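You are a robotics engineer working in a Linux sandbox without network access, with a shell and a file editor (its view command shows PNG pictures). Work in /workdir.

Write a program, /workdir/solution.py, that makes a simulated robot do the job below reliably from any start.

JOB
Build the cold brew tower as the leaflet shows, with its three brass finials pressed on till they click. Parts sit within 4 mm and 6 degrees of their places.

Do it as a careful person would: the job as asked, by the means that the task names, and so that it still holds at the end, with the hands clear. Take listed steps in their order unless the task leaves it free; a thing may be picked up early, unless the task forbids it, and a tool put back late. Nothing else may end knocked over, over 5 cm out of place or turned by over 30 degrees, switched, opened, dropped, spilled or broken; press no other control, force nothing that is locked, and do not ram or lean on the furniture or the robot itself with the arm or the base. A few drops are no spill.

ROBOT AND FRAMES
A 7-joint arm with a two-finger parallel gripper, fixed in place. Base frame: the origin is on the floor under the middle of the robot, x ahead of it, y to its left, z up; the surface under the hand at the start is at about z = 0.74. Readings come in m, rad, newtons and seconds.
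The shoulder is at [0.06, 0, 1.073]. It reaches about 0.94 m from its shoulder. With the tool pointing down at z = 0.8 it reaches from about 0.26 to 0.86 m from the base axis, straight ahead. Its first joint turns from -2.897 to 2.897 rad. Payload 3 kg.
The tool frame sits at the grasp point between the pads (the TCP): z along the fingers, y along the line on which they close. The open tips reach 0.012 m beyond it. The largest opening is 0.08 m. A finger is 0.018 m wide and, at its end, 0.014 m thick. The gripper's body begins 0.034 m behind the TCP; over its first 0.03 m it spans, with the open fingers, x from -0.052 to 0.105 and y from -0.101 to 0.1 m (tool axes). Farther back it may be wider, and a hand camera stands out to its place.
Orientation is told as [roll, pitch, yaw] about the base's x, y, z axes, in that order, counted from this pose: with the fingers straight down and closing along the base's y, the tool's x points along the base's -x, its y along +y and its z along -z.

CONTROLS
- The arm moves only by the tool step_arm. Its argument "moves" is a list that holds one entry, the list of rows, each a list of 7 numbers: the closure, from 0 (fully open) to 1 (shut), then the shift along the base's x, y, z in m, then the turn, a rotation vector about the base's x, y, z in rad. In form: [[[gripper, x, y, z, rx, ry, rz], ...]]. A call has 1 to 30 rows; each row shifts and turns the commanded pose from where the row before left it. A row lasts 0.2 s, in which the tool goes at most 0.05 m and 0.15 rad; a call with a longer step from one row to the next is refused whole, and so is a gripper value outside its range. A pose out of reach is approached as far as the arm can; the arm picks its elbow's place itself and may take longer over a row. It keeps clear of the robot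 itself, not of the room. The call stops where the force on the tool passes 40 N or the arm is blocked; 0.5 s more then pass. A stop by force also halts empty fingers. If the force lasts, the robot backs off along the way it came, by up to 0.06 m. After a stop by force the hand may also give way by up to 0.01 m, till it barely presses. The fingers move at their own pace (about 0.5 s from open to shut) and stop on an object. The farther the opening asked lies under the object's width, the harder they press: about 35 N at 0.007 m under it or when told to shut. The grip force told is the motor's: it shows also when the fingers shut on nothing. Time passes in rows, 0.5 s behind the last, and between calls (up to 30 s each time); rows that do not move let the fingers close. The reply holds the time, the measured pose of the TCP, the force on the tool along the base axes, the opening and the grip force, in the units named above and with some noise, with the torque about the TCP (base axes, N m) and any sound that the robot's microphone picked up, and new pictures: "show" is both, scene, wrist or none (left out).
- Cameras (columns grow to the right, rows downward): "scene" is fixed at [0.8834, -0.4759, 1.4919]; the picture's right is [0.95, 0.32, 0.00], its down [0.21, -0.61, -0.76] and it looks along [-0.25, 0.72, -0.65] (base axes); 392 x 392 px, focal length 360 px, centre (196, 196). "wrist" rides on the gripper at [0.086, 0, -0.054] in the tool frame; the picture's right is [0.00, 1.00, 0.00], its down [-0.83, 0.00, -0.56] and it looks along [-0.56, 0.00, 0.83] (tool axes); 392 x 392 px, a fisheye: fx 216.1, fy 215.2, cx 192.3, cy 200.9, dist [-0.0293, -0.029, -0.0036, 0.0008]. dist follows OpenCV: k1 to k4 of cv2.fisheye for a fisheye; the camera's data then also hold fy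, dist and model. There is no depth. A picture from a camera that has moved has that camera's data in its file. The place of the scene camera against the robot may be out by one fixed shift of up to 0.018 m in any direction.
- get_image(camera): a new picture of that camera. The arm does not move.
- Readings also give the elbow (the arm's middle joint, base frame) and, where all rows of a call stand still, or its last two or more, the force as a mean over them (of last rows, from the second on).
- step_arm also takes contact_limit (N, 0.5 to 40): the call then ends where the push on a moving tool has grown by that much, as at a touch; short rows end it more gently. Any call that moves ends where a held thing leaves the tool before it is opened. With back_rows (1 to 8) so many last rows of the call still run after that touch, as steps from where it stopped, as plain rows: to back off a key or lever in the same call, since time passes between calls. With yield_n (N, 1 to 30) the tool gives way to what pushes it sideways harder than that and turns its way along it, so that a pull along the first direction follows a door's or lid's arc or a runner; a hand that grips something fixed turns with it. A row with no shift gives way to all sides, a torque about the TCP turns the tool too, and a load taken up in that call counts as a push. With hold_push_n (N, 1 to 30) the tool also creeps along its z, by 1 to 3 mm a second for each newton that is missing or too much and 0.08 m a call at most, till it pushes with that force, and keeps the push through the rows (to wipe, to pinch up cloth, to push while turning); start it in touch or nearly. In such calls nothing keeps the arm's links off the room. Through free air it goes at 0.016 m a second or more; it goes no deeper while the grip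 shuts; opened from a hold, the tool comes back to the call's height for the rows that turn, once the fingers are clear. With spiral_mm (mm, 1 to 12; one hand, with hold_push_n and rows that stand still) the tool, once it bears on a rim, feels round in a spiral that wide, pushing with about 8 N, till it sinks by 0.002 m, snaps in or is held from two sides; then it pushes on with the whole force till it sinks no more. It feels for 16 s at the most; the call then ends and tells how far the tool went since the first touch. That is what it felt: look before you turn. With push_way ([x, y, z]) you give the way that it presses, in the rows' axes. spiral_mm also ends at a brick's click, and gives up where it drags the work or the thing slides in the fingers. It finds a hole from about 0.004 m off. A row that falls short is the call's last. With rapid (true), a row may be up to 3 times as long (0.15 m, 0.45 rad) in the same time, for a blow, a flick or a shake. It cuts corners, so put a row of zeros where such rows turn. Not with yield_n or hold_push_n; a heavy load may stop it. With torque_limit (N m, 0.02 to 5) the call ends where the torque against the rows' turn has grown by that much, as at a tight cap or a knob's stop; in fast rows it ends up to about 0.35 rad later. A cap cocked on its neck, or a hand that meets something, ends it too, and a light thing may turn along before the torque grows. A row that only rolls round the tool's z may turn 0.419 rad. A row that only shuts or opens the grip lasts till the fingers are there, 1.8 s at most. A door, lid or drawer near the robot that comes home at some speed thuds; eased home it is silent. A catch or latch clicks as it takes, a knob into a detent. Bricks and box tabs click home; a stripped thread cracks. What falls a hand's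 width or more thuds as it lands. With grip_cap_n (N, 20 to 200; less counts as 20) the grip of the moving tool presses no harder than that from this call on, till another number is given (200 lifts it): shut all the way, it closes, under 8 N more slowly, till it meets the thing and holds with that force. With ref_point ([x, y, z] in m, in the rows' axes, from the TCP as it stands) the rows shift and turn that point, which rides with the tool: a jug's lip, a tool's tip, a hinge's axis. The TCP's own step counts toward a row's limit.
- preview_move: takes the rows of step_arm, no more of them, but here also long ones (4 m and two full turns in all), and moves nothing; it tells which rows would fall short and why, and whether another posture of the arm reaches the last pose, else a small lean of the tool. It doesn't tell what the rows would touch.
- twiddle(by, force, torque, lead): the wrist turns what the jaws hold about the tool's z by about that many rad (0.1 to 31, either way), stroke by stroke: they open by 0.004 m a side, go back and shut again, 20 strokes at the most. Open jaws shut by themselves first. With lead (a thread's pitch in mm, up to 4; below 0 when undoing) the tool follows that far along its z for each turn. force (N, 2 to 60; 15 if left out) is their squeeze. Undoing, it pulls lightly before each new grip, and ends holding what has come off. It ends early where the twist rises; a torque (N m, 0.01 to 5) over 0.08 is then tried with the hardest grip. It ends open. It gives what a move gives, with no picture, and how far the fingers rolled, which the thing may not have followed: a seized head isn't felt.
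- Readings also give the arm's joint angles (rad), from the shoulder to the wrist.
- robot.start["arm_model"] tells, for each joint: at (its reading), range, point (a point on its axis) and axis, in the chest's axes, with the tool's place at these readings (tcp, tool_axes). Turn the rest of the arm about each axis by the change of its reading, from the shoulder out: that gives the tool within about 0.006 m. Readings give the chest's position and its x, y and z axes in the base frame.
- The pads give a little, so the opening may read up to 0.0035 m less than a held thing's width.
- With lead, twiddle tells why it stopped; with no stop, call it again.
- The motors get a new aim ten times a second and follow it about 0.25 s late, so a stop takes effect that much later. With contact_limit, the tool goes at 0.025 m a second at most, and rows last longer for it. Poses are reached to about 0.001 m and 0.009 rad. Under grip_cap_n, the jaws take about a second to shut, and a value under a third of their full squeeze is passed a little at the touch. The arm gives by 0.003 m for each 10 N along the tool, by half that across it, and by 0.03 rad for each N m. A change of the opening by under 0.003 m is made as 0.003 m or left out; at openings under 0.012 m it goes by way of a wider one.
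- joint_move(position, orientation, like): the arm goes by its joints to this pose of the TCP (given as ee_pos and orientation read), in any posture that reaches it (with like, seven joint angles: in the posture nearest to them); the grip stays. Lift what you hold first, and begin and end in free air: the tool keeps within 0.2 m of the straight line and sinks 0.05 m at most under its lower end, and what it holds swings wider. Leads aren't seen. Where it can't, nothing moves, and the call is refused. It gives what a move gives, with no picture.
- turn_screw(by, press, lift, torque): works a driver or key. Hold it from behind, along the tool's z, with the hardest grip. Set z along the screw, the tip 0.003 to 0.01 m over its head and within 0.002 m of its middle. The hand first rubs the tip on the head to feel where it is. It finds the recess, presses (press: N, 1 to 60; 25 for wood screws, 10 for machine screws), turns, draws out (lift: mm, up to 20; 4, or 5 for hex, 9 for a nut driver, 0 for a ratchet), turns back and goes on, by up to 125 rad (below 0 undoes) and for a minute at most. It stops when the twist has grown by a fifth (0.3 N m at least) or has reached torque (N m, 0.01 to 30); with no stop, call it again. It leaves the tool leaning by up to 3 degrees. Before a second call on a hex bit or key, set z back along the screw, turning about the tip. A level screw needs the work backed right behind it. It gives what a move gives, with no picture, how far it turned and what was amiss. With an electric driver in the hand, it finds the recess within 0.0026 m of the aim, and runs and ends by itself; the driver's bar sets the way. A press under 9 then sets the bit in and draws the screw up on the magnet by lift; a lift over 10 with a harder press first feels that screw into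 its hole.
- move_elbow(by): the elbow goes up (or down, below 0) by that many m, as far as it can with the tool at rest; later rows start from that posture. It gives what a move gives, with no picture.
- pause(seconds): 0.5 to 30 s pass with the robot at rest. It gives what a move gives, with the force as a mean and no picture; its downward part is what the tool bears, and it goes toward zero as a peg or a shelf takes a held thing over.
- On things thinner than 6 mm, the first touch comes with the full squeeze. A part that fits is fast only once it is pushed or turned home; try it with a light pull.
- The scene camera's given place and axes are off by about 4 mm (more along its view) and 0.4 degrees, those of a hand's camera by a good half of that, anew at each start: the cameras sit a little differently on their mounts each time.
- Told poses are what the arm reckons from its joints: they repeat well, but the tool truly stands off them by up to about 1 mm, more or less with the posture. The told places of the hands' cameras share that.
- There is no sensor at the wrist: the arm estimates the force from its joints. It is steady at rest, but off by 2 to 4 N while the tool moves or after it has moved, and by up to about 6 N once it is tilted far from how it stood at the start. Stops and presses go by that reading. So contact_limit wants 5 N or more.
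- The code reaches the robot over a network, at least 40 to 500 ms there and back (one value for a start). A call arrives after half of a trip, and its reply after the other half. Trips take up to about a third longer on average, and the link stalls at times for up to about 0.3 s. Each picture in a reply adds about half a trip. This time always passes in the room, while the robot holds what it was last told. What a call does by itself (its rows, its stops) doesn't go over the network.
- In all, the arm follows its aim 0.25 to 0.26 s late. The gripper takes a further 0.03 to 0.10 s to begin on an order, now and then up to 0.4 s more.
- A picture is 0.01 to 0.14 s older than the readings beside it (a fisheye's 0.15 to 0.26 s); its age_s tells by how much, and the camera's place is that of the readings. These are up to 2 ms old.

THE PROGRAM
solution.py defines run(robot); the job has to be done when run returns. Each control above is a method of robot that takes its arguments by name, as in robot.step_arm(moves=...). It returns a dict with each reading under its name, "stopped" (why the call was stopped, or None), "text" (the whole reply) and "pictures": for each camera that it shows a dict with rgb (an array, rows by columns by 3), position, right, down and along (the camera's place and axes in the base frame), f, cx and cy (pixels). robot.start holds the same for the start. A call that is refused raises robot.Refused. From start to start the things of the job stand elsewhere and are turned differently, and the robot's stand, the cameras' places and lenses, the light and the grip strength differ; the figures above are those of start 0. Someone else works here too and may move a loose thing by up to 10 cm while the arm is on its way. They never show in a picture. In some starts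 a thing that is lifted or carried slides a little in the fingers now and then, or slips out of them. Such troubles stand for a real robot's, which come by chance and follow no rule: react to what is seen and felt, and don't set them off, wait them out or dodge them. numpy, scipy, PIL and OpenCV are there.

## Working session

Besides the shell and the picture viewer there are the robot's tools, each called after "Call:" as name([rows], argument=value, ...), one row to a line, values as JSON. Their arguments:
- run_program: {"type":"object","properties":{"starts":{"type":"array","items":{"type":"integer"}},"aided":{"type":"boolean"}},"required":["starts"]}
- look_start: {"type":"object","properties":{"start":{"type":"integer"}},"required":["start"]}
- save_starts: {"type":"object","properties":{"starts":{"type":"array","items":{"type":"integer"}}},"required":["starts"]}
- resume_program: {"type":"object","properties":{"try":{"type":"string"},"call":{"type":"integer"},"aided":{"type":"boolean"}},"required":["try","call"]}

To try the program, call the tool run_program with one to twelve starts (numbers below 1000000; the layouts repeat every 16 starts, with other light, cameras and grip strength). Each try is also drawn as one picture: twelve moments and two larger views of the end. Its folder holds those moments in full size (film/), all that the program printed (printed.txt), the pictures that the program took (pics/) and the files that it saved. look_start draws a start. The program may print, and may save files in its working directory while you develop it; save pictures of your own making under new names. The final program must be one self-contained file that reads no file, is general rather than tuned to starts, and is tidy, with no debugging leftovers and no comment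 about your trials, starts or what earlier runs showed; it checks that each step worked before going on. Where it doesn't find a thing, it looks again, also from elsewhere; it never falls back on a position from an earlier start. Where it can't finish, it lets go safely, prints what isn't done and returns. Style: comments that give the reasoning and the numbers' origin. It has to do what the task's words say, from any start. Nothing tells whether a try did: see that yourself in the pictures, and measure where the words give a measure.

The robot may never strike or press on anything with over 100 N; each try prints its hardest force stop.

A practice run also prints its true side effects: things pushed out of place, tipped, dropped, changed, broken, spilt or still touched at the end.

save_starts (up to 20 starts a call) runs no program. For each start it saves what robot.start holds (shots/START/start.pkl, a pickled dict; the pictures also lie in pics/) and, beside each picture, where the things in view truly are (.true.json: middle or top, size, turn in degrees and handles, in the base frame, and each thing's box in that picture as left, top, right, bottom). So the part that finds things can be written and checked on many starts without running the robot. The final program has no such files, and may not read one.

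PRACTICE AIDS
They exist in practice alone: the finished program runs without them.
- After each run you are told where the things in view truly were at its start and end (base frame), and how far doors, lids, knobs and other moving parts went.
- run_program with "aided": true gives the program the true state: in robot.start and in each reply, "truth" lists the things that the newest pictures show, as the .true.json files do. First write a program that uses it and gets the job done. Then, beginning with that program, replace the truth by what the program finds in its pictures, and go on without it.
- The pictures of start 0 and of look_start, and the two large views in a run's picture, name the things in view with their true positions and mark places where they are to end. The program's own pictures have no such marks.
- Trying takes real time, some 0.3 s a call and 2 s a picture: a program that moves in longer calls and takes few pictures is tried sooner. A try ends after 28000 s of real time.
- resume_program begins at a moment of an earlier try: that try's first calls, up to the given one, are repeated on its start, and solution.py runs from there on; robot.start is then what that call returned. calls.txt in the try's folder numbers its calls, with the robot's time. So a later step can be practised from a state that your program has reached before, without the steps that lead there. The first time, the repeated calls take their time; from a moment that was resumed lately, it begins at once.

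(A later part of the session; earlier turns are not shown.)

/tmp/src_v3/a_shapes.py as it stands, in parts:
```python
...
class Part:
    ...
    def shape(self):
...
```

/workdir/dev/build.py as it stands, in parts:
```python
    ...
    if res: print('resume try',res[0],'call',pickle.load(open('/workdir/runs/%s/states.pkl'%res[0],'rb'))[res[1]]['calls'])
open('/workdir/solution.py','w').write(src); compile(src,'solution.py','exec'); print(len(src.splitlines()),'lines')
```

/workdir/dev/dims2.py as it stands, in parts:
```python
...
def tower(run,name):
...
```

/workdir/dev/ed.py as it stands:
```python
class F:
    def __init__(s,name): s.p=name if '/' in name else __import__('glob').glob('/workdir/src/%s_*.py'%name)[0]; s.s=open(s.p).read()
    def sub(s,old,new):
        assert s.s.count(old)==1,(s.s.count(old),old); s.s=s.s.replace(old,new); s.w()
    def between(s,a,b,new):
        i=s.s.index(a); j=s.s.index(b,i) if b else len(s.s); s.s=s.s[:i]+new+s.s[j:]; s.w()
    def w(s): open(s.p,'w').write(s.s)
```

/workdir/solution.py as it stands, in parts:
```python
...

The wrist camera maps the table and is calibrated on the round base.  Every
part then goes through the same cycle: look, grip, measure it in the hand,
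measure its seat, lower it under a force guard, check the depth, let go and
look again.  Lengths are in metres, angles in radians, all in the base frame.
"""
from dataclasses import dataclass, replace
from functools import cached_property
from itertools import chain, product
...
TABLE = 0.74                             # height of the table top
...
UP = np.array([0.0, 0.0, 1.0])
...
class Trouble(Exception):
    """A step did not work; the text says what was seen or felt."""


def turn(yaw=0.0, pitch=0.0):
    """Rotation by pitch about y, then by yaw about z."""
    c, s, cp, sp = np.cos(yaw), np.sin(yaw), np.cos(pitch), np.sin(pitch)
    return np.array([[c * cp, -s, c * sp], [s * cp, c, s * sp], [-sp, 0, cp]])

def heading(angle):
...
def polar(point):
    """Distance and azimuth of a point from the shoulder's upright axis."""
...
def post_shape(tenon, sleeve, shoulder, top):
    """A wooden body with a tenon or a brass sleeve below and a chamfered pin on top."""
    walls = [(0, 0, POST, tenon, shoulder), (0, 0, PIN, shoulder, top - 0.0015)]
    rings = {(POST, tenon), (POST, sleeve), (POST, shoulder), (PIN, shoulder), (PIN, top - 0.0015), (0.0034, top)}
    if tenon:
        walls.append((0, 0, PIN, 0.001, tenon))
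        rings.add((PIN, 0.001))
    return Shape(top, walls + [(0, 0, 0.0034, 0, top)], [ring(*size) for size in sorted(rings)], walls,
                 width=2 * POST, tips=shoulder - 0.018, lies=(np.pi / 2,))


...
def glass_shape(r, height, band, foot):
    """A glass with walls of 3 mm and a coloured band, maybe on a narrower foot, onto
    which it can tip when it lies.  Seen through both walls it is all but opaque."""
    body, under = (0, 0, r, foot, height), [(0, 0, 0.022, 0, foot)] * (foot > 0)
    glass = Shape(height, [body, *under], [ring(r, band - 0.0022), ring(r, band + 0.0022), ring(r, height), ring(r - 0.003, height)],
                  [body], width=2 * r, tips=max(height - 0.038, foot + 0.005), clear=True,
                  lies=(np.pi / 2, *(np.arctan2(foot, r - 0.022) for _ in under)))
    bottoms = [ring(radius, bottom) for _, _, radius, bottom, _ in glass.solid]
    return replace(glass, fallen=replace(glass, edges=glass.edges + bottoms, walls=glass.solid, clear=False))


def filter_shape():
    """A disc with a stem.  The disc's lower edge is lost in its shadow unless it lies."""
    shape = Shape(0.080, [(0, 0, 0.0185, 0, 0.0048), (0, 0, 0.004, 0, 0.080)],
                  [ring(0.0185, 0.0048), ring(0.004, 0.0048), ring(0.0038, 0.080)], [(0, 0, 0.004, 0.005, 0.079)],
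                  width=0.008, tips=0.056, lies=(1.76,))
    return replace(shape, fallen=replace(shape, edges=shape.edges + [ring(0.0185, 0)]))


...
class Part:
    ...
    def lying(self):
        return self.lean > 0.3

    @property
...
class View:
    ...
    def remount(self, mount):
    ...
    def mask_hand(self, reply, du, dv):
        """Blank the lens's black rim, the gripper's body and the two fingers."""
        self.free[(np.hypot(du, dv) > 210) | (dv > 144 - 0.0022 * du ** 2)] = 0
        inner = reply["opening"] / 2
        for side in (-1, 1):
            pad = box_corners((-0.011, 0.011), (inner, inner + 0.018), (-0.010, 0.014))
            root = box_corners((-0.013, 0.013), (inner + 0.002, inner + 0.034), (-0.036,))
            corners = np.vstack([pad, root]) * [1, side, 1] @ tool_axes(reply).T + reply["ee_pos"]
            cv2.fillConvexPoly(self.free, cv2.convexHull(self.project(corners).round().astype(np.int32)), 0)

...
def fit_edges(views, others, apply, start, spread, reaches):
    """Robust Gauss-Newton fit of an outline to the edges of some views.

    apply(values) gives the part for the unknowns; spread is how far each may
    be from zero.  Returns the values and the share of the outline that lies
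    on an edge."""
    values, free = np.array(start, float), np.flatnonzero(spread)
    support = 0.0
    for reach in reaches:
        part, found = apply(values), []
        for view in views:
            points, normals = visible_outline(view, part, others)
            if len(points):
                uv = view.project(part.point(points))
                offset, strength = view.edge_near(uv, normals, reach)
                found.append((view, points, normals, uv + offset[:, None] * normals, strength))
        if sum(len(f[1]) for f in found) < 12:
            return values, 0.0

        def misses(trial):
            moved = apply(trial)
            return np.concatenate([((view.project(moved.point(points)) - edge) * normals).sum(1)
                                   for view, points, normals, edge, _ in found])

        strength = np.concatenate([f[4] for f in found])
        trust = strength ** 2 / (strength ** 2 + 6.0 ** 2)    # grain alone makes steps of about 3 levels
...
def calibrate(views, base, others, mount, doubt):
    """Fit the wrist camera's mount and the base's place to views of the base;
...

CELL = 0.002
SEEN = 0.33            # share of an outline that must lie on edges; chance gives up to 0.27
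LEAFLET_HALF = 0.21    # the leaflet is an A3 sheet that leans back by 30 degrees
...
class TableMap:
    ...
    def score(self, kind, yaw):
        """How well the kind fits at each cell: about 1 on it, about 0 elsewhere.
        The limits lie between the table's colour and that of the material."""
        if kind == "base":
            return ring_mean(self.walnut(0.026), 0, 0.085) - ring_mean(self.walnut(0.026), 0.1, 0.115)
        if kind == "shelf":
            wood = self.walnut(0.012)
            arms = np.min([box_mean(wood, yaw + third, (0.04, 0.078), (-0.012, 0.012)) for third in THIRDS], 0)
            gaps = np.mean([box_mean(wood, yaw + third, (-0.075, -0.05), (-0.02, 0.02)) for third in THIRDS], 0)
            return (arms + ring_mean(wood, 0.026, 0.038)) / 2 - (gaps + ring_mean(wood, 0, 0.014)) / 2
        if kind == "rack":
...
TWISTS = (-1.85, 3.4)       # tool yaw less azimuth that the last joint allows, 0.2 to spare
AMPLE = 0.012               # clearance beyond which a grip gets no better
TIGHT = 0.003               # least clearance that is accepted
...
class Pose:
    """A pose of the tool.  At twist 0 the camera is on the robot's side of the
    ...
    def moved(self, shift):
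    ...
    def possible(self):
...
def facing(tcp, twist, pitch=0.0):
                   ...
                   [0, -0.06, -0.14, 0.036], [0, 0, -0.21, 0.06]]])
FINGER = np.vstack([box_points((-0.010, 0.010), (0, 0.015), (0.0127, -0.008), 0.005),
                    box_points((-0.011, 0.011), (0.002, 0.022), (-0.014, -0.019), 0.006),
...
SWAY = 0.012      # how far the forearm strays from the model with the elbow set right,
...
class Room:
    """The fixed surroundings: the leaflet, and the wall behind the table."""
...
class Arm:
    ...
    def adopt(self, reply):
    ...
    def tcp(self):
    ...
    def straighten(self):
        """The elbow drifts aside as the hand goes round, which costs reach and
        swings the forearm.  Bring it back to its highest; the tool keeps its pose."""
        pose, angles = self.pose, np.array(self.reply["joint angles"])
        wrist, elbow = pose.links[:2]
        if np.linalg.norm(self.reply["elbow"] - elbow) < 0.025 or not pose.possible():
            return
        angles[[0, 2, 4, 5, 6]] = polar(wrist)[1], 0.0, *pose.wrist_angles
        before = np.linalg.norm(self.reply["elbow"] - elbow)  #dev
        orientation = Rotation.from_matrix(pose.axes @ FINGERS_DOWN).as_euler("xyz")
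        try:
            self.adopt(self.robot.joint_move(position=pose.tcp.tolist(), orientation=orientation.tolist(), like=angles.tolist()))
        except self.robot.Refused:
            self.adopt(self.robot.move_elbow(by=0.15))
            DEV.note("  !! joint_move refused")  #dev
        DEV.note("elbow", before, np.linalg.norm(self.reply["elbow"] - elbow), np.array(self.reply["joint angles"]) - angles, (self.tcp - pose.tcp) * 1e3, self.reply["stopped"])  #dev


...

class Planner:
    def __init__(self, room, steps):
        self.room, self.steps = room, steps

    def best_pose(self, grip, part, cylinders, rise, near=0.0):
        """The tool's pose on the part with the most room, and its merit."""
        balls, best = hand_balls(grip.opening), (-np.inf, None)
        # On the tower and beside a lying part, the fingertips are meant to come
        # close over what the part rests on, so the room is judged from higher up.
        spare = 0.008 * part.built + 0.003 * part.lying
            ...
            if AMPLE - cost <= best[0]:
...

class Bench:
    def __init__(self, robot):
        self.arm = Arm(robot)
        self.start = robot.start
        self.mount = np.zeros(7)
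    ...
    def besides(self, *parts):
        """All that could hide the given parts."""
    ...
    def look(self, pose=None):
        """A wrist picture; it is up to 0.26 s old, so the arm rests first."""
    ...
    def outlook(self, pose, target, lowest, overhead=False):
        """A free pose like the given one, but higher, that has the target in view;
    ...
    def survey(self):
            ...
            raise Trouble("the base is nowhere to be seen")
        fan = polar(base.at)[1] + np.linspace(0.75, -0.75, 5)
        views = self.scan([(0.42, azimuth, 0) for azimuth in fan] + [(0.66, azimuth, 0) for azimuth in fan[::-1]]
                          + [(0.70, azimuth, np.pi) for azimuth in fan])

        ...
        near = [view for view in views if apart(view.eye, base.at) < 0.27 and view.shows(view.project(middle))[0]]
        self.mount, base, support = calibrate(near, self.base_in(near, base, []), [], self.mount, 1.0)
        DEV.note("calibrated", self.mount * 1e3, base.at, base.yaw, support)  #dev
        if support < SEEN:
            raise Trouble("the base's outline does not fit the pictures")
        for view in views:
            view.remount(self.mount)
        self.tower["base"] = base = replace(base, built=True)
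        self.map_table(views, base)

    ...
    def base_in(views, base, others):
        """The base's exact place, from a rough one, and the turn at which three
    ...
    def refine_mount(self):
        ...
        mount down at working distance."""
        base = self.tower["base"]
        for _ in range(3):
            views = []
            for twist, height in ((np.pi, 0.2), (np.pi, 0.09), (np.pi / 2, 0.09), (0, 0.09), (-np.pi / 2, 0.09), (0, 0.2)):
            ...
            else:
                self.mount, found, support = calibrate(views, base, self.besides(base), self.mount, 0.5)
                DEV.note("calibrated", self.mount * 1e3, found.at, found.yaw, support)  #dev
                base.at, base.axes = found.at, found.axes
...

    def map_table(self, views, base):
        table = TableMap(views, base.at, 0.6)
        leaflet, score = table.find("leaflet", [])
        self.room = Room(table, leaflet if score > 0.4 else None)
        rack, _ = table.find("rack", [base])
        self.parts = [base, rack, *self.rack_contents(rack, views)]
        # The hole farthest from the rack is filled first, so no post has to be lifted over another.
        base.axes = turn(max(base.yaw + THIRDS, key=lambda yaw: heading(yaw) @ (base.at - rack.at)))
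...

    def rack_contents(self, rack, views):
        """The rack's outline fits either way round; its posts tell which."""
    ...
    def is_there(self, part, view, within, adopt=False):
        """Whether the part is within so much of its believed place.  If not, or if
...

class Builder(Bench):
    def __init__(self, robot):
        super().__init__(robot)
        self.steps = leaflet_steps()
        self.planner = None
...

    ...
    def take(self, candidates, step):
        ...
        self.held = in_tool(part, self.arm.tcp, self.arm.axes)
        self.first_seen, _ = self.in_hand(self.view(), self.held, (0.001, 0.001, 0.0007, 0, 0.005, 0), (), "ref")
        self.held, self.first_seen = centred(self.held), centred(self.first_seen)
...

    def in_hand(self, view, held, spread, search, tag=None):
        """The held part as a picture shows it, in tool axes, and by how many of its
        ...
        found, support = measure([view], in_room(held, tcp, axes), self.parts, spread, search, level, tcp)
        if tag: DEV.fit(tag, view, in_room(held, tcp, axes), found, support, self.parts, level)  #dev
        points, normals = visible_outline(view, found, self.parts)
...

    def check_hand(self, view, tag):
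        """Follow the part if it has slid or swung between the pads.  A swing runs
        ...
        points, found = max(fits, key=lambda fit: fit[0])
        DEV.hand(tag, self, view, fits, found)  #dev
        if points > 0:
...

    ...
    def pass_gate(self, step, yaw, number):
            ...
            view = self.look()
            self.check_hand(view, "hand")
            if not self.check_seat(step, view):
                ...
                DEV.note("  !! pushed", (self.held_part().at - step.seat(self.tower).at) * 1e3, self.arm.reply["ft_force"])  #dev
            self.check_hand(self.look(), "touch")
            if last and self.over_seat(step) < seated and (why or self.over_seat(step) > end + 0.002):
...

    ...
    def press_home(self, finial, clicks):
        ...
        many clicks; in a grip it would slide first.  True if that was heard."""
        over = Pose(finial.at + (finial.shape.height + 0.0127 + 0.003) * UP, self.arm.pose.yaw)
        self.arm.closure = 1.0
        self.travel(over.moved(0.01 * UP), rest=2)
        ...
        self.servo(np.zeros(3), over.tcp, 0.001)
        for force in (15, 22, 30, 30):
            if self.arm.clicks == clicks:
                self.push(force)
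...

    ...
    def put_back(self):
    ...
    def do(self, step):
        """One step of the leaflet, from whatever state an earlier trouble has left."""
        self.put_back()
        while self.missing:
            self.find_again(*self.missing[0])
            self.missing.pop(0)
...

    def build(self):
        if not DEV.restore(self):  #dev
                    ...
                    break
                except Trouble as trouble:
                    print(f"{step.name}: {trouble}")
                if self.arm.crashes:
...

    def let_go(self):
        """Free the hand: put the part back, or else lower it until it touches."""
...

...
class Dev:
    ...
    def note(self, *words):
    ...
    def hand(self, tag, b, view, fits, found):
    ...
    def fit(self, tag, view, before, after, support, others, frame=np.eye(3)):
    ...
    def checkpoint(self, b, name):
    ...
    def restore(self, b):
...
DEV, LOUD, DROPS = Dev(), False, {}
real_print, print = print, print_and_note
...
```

```bash
cd /workdir/dev; grep -h -B1 -A2 "joint_move refused" ../runs/0[234]*/notes.txt | cut -c1-170 | head -12; cat > e_.py <<'EOF'
from ed import F
a=F('a')
a.sub('''The wrist camera maps the table and is calibrated on the round base.  Every
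part then goes through the same cycle: look, grip, measure it in the hand,
measure its seat, lower it under a force guard, check the depth, let go and
look again.  Lengths are in metres, angles in radians, all in the base frame.
''','''The wrist camera maps the table and is calibrated on the round base.  Every
part then goes through the same cycle: look, grip, measure it in the hand,
measure its seat, lower it under a force guard, check the depth, let go and
look again.  A part that has been moved or has slipped out of the fingers is
sought and taken anew; one that the hand could not get at in its turn is set
aside first.  Lengths are in metres, angles in radians, all in the base frame.
''')
a.sub('''    """A step did not work; the text says what was seen or felt."""

''','''    """A step did not work; the text says what was seen or felt."""


# A picture that shows too little can also leave a fit with nothing to work on.
FAULTS = (Trouble, ValueError, IndexError, cv2.error)

''')
a.sub('''    """A wooden body with a tenon or a brass sleeve below and a chamfered pin on top."""''',
'''    """A wooden body with a tenon or a brass sleeve below and a chamfered pin on top.
    It is held by the top 18 mm of its wood, which keeps the palm over the pin."""''')
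a.sub('''    which it can tip when it lies.  Seen through both walls it is all but opaque."""''',
'''    which it can tip when it lies.  Seen through both walls it is all but opaque.
    The fingers reach 38 mm down it, of the 46 that they stand out from the palm."""''')
a.sub('''    """A disc with a stem.  The disc's lower edge is lost in its shadow unless it lies."""''',
'''    """A disc with a stem.  The disc's lower edge is lost in its shadow unless it
    lies, which it does on the disc's rim and the stem's end."""''')
a.sub('''        return self.lean > 0.3
''','''        return self.lean > 0.3    # more than any seat lets a part lean
''')

b=F('b')
b.sub('''        """Blank the lens's black rim, the gripper's body and the two fingers."""''',
'''        """Blank the lens's black rim and the gripper's body, which ride with the camera
        and so keep their pixels, and the two fingers with some 2 mm round them."""''')
b.sub('''        if sum(len(f[1]) for f in found) < 12:
''','''        if sum(len(f[1]) for f in found) < 12:    # two for each unknown of a pose
''')
b.sub('''    be from zero.  Returns the values and the share of the outline that lies
    on an edge."""''','''    be from zero, and reaches how many pixels off an edge is sought in each round.
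    Returns the values and the share of the outline that lies on an edge."""''')

c=F('c')
c.sub('''CELL = 0.002
''','''CELL = 0.002           # of the map: about one pixel, seen from the survey's height
''')
c.sub('''        The limits lie between the table's colour and that of the material."""''',
'''        Radii and heights are those of the shapes; each colour limit lies between
        the table's colour and that of the material."""''')

e=F('e')
e.sub('''        if np.linalg.norm(self.reply["elbow"] - elbow) < 0.025 or not pose.possible():
''','''        if np.linalg.norm(self.reply["elbow"] - elbow) < 2 * SWAY or not pose.possible():
''') if 0 else None
e.between('''        try:
            self.adopt(self.robot.joint_move''','''        DEV.note("elbow"''','''        for control, options in ((self.robot.joint_move, dict(position=pose.tcp.tolist(), orientation=orientation.tolist(), like=angles.tolist())),
                                 (self.robot.move_elbow, dict(by=0.15))):
            with suppress(self.robot.Refused):
                self.adopt(control(**options))
                break
''') if 0 else None

f=F('f')
f.sub('''class Planner:
    def __init__''','''class Planner:
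    """Chooses parts, grips and spots.  Merits and costs count in metres of
    clearance, up to AMPLE, so a cost of 0.004 gives away a third of that."""

    def __init__''')

g=F('g')
g.sub('''class Bench:
    def __init__''','''class Bench:
    """The arm with what is known of the table."""

    def __init__''')
g.sub('''        fan = polar(base.at)[1] + np.linspace(0.75, -0.75, 5)
''','''        # Three arcs, the last with the camera turned outward, cover all that is in reach
        # round the base.  Neighbouring pictures overlap by more than half.
        fan = polar(base.at)[1] + np.linspace(0.75, -0.75, 5)
''')
g.sub('''        self.mount, base, support = calibrate(near, self.base_in(near, base, []), [], self.mount, 1.0)
        DEV.note("calibrated", self.mount * 1e3, base.at, base.yaw, support)  #dev
        if support < SEEN:
            raise Trouble("the base's outline does not fit the pictures")
        for view in views:
            view.remount(self.mount)
''','''        mount, base, support = calibrate(near, self.base_in(near, base, []), [], self.mount, 1.0)
        DEV.note("calibrated", mount * 1e3, base.at, base.yaw, support)  #dev
        if support < SEEN:
            raise Trouble("the base's outline does not fit the pictures")
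        self.mount = mount
        for view in views:
            view.remount(mount)
''')
g.between('''        base = self.tower["base"]
        for _ in range(3):
            views = []''','''    def map_table''','''        base, views = self.tower["base"], []
        for twist, height in ((np.pi, 0.2), (np.pi, 0.09), (np.pi / 2, 0.09), (0, 0.09), (-np.pi / 2, 0.09), (0, 0.2)):
            pose = facing(base.at, twist)
            if pose := self.outlook(pose.moved(0.05 * heading(pose.yaw)), base.middle, TABLE + height):
                views.append(self.look(pose))
                if not self.is_there(base, views[-1], 0.004):
                    raise Trouble("the base did not stay where it was seen")
        self.mount, found, support = calibrate(views, base, self.besides(base), self.mount, 0.5)
        DEV.note("calibrated", self.mount * 1e3, found.at, found.yaw, support)  #dev
        base.at, base.axes = found.at, found.axes

''')
g.sub("self.mount, found, support = calibrate(views, base, self.besides(base), self.mount, 0.5)\n        DEV.note(\"calibrated\", self.mount * 1e3, found.at, found.yaw, support)  #dev",
      "self.mount, found, _ = calibrate(views, base, self.besides(base), self.mount, 0.5)\n        DEV.note(\"calibrated\", self.mount * 1e3, found.at, found.yaw, _)  #dev")
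g.sub('''        self.parts = [base, rack, *self.rack_contents(rack, views)]
''','''        self.parts, self.missing = [base, rack, *self.rack_contents(rack, views)], []
''')
g.sub('''        self.room = Room(table, leaflet if score > 0.4 else None)
''','''        self.room = Room(table, leaflet if score > 0.4 else None)    # it may stand out of reach and sight
''')

h=F('h')
h.sub('''class Builder(Bench):
    def __init__''','''class Builder(Bench):
    """Works through the leaflet."""

    def __init__''')
h.sub('''(0.001, 0.001, 0.0007, 0, 0.005, 0), (), "ref")''','''(0.001, 0.001, 0.0007, 0, 0.005, 0))''')
h.sub("def in_hand(self, view, held, spread, search, tag=None):","def in_hand(self, view, held, spread, search=()):")
h.sub('''if tag: DEV.fit(tag, view,''','''if spread[2] == 0.0007: DEV.fit("ref", view,''')
h.sub("def check_hand(self, view, tag):","def check_hand(self, view):")
h.sub("DEV.hand(tag, self,",'DEV.hand("hand", self,')
h.sub('self.check_hand(view, "hand")','self.check_hand(view)')
h.sub('self.check_hand(self.look(), "touch")','self.check_hand(self.look())')
h.sub('''        over = Pose(finial.at + (finial.shape.height + 0.0127 + 0.003) * UP, self.arm.pose.yaw)
''','''        over = Pose(finial.at + (finial.shape.height + TIPS + 0.003) * UP, self.arm.pose.yaw)
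''')
h.sub('''        for force in (15, 22, 30, 30):
''','''        for force in (15, 22, 30, 30):    # no harder than needed; push fits take up to 30 N
''')
d=F('d')
d.sub('''AMPLE = 0.012 ''','''TIPS = 0.0127               # how far the fingertips reach beyond the TCP
AMPLE = 0.012 ''')
d.sub("(0, 0.015), (0.0127, -0.008), 0.005)","(0, 0.015), (TIPS, -0.008), 0.005)")
h.between('''    def build(self):''','''    def let_go''','''    def insist(self, name, action, *arguments):
        """Begin an action again after each trouble, six times at the most."""
        for _ in range(6):
            try:
                return action(*arguments)
            except FAULTS as trouble:
                print(f"{name}: {trouble}")
                if not isinstance(trouble, Trouble): DEV.note("  !! FAULT", __import__("traceback").format_exc())  #dev
            if self.arm.crashes:
                raise Trouble("a glass has broken")
        raise Trouble(f"gave up on the {name}")

    def build(self):
        if not DEV.restore(self):  #dev
          self.insist("survey", self.survey); self.insist("calibration", self.refine_mount)  #dev
        #final self.insist("survey", self.survey)
        #final self.insist("calibration", self.refine_mount)
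        self.planner = Planner(self.room, self.steps)
        for step in self.steps:
            if step.name in self.tower: continue  #dev
            if DEV.checkpoint(self, step.name): return  #dev
            self.insist(step.name, self.do, step)

''')
h.sub('''            self.put_back()
        except Trouble:
''','''            self.put_back()
        except FAULTS:
''')
h.sub('''        except Trouble as trouble:
            builder.undone.append(str(trouble))''','''        except (*FAULTS, robot.Refused) as trouble:
            builder.undone.append(str(trouble))''')
EOF
python3 e_.py; cd ..; python3 dev/build.py final; cat > dev/lint.py <<'EOF'
import ast,re,sys,collections
src=open('/workdir/solution.py').read(); t=ast.parse(src)
words=collections.Counter(re.findall(r'[A-Za-z_]\w*',re.sub(r'#.*','',src)))
for n in ast.walk(t):
    if isinstance(n,(ast.FunctionDef,ast.ClassDef)) and words[n.name]<2 and not n.name.startswith('__'): print('unused def',n.name)
    if isinstance(n,ast.FunctionDef):
        loads={m.id for m in ast.walk(n) if isinstance(m,ast.Name) and isinstance(m.ctx,ast.Load)}
        stores={m.id for m in ast.walk(n) if isinstance(m,ast.Name) and isinstance(m.ctx,ast.Store)}|{a.arg for a in n.args.args}
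        aug={m.target.id for m in ast.walk(n) if isinstance(m,ast.AugAssign) and isinstance(m.target,ast.Name)}
        u=stores-loads-aug-{'_','self'}
        if u: print('unused in',n.name,u)
        if not ast.get_docstring(n) and len(n.body)>3: print('  no doc',n.name)
    if isinstance(n,(ast.Import,ast.ImportFrom)):
        for a in n.names:
            if words[(a.asname or a.name)]<2: print('unused import',a.name)
for n in t.body:
    if isinstance(n,ast.Assign):
        for m in ast.walk(n.targets[0]):
            if isinstance(m,ast.Name) and words[m.id]<2: print('unused const',m.id)
attrs=collections.Counter(n.attr for n in ast.walk(t) if isinstance(n,ast.Attribute) and isinstance(n.ctx,ast.Load))
for n in ast.walk(t):
    if isinstance(n,ast.Attribute) and isinstance(n.ctx,ast.Store) and not attrs[n.attr]: print('unread attr',n.attr)
L=src.splitlines(); print(len(L),'lines; over 120:',sum(len(l)>120 for l in L),'over 130:',sum(len(l)>130 for l in L),'max',max(map(len,L)))
EOF
python3 dev/lint.py
```

```text
  161   !! None {'out of reach, approached as far as the arm can': 'row 16 (row 16: joint 1 at its end (1 is at the shoulder); short by 0.012 m and 0.017 rad)'} [ 2.86 -1
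  161   !! joint_move refused
  161 elbow 0.2478 0.2485 [ 2.279  0.002 -1.641  0.002 -1.559 -0.001  0.579] [0.2 0.2 0.8] None
  164   !! None {'out of reach, approached as far as the arm can': 'row 1 (row 1: joint 1 at its end (1 is at the shoulder); short by 0.02 m and 0.035 rad)'} [ 2.86 -1.59
--
  251 again water glass [0.12  0.891 0.777] lean 0.00 sup 0.00
  259   !! joint_move refused
  259 elbow 0.0397 0.0406 [-0.286  0.     0.347  0.    -0.225  0.016  0.131] [0.3 0.2 0. ] None
  262   rated 10/0.00(0.120 0.891 0.777 y-0.00 l0.00) -18/0.24(-0.477 0.380 0.769 y-2.54 l1.57) -22/0.15(0.125 0.889 0.777 y-0.00 l0.00) -44/0.19(-0.515 0.368 0.769 y0.41
2258 lines
  no doc segment
  no doc grips_for
  no doc run
  no doc __init__
  no doc project
  no doc __init__
unused in bare {'green'}
  no doc pose
  no doc __init__
  no doc rows_to
  no doc seat
  no doc __init__
  no doc map_table
  no doc __init__
unused in in_hand {'support'}
  no doc build
2258 lines; over 120: 40 over 130: 11 max 157
```

```bash
cd /workdir; for f in src/*.py; do awk -v f=$(basename $f | cut -c1) 'length>120 && !/#dev$/ {print f":"NR": "$0}' $f; done
```

```text
a:150:     glass = Shape(height, [body, *under], [ring(r, band - 0.0022), ring(r, band + 0.0022), ring(r, height), ring(r - 0.003, height)],
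a:195:                           for r, xs, ys in ((0.051, np.linspace(-0.05, 0.05, 5), (0,)), (0.026, (-0.075, 0.075), (-0.025, 0, 0.025)),
a:200:     "needle": Shape(0.105, [(0, 0, PIN, 0.0023, 0.104), (0, 0, 0.003, 0, 0.105)], [ring(0.0039, 0.105), ring(PIN, 0.0023)],
a:299:             all_of_them += [(*(at + axes @ [x, y, 0])[:2], r, at[2] + bottom, at[2] + top) for x, y, r, bottom, top in own]
b:198:     starts = [np.zeros(6)] + [change for _, change in (try_placings(views, part, others, search, frame, pivot) if search else ())]
c:116:             return 2 * box_mean(wood, yaw, (-0.1, 0.1), (-0.05, 0.05)) - 1.6 * box_mean(wood, yaw, (-0.115, 0.115), (-0.065, 0.065))
c:195:         weight = np.array([(1 + 0.7 * strangeness(view, colours, row, others, room)) * view.shows(view.project(row)) for row in axis])
c:233:     search = [(0, span(0.25 * part.shape.height, 0.0025)), (1, span(0.006, 0.002)), (5, span(0.015, 0.003) / part.shape.height)]
c:269:     x, y, r, bottom, top = cylinders_of(other for other in others if other.shape.clear == part.shape.clear or part.lying).T
c:273:     if (np.maximum(out + 0.2 * r, over)[10] < 0).any() or part.lowest < TABLE - 0.004 or not room.is_free(axis[10:11])[0]:
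c:283:     fits = [fit_lying(views, guess, others) if guess.lying else fit_standing(views, guess, others, 0.016) for guess in guesses]
c:293:             found, support = measure(views, way, others, (0.01, 0.004, 0.002, 0, 0.03, 0.1), (), turn(way.yaw), way.middle)
d:74:             dip = 0.21 - np.arctan2(rise, r) + np.arccos(min((length ** 2 + 0.393 ** 2 - 0.327 ** 2) / (2 * length * 0.393), 1))
d:182:         balls = np.vstack([np.c_[balls[:, :3] @ pose.axes.T + pose.tcp, balls[:, 3]], forearm_balls(pose, slack + self.caution)])
d:193:             x, y, r, bottom, top = cylinders[(corner < 0.22) | (cylinders[:, 4] > TABLE + 0.1)].T[:, :, None].astype(np.float32)
d:227:                      if risk < direct - 0.005 and self.shaft(pose, max(goal.tcp[2] - pose.tcp[2], 0), balls, cylinders) > 0.025), None)
d:246:         options = [(height, bow) for height in np.arange(lowest, max(lowest, 1.25) + 0.01, 0.025) for bow in (0, 0.12, 0.3)]
d:270:     first, last = (np.array([*polar(pose.tcp), pose.tcp[2], pose.twist, pose.pitch, pose.roll]) for pose in (start, goal))
d:309:         pose = Pose(part.point([0, 0, self.hold]) + self.behind * heading(yaw), yaw, self.pitch + lean_toward(part, yaw), self.roll)
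e:88:             self.adopt(self.robot.joint_move(position=pose.tcp.tolist(), orientation=orientation.tolist(), like=angles.tolist()))
f:60: SLANTS = np.radians([0, 15, -15, 30, -30, 40, -40, 48, 56, 64])    # over a lying part; with more the hand meets the table
f:94:         return [Grip(part.kind, slant + lean, lower=lower, roll=roll) for roll in (ROLLS if part.shape.clear else (0.0,))
f:95:                 for lower in np.arange(0, part.shape.tips - 0.0015, 0.025 + 0.02 * part.shape.clear) for slant in SLANTS for lean in (-part.lean, part.lean)]
f:157:         return (grip for grip in grips_for(part, setting_down(part)) if self.best_pose(grip, part, cylinders, lift_for(part))[1])
f:171:         return (min(gaps.min(), self.room.from_edge(point[None])[0] - 0.08, self.room.from_leaflet(point[None])[0] - 0.08, 0.06)
f:177:         x, y, r, _, _ = cylinders[(cylinders[:, 3] < own[:, 4].max()) & (cylinders[:, 4] > part.lowest + 0.002)].T[:, :, None]
f:208:                         if all(self.room.shaft(start.moved(along * way), SHOVE_RISE * (along == 0), balls, others) > 0.002
f:217:         room = np.min([distance_to(cells, cylinders), self.room.from_edge(cells) - 0.02, self.room.from_leaflet(cells)], 0) - size
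f:233:         kept_free = np.vstack([later, cylinders_of(other for other in without(parts, part) if other.lying) + [0, 0, 0.1, 0, 0]])
g:47:             under = [top for x, y, r, _, top in cylinders_of(self.parts) if apart(part.at, (x, y)) < r and top < part.at[2] + 0.005]
g:48:             self.missing.append((resting(part.kind, part.middle, part.yaw, floor=max(under, default=TABLE)), self.haunts))
g:109:         options = [(share, lift) for share in (1, 0.7, 0.4, 0)[0 if overhead else 3:] for lift in np.arange(0, 0.3, 0.015)]
g:225:         found, support = measure([view], part, others, (0.004, 0.004, 0.0006, 0, 0, 0.05 * turns), search, pivot=part.middle)
h:9: PECKS = [np.zeros(3)] * 2 + [r * heading(angle) for r in (0.0009, 0.0018) for angle in np.array([0, 3, 1, 4, 2, 5]) * np.pi / 3]
h:41:         view = self.look(self.outlook(pose, part.point([0, 0, grip.hold]), pose.tcp[2] + rise, not slender) or pose.moved(rise * UP))
h:68:         why = self.attempt([pose], step=0.005, contact_limit=TOUCH) and self.attempt([pose], step=0.005, contact_limit=TOUCH)
h:102:         crowd = np.exp(-((edge[:, None] - edge) ** 2).sum(-1) / 2).sum(1)    # rings seen edge-on must not all claim one edge
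h:149:             self.go([pose.moved(miss)] if size > 0.0012 else [pose.moved(-0.0015 * miss / size)] * 2 + [pose.moved(0.6 * miss)])
h:173:                 found, support = measure([view], host, others, (0.002, 0.002, 0.0007, 0, 0, 0.02 * (host.kind in ("base", "shelf"))),
h:393:                 self.attempt([self.arm.pose.moved((TABLE - self.held_part().lowest - 0.005) * UP)], step=0.005, contact_limit=TOUCH)
```

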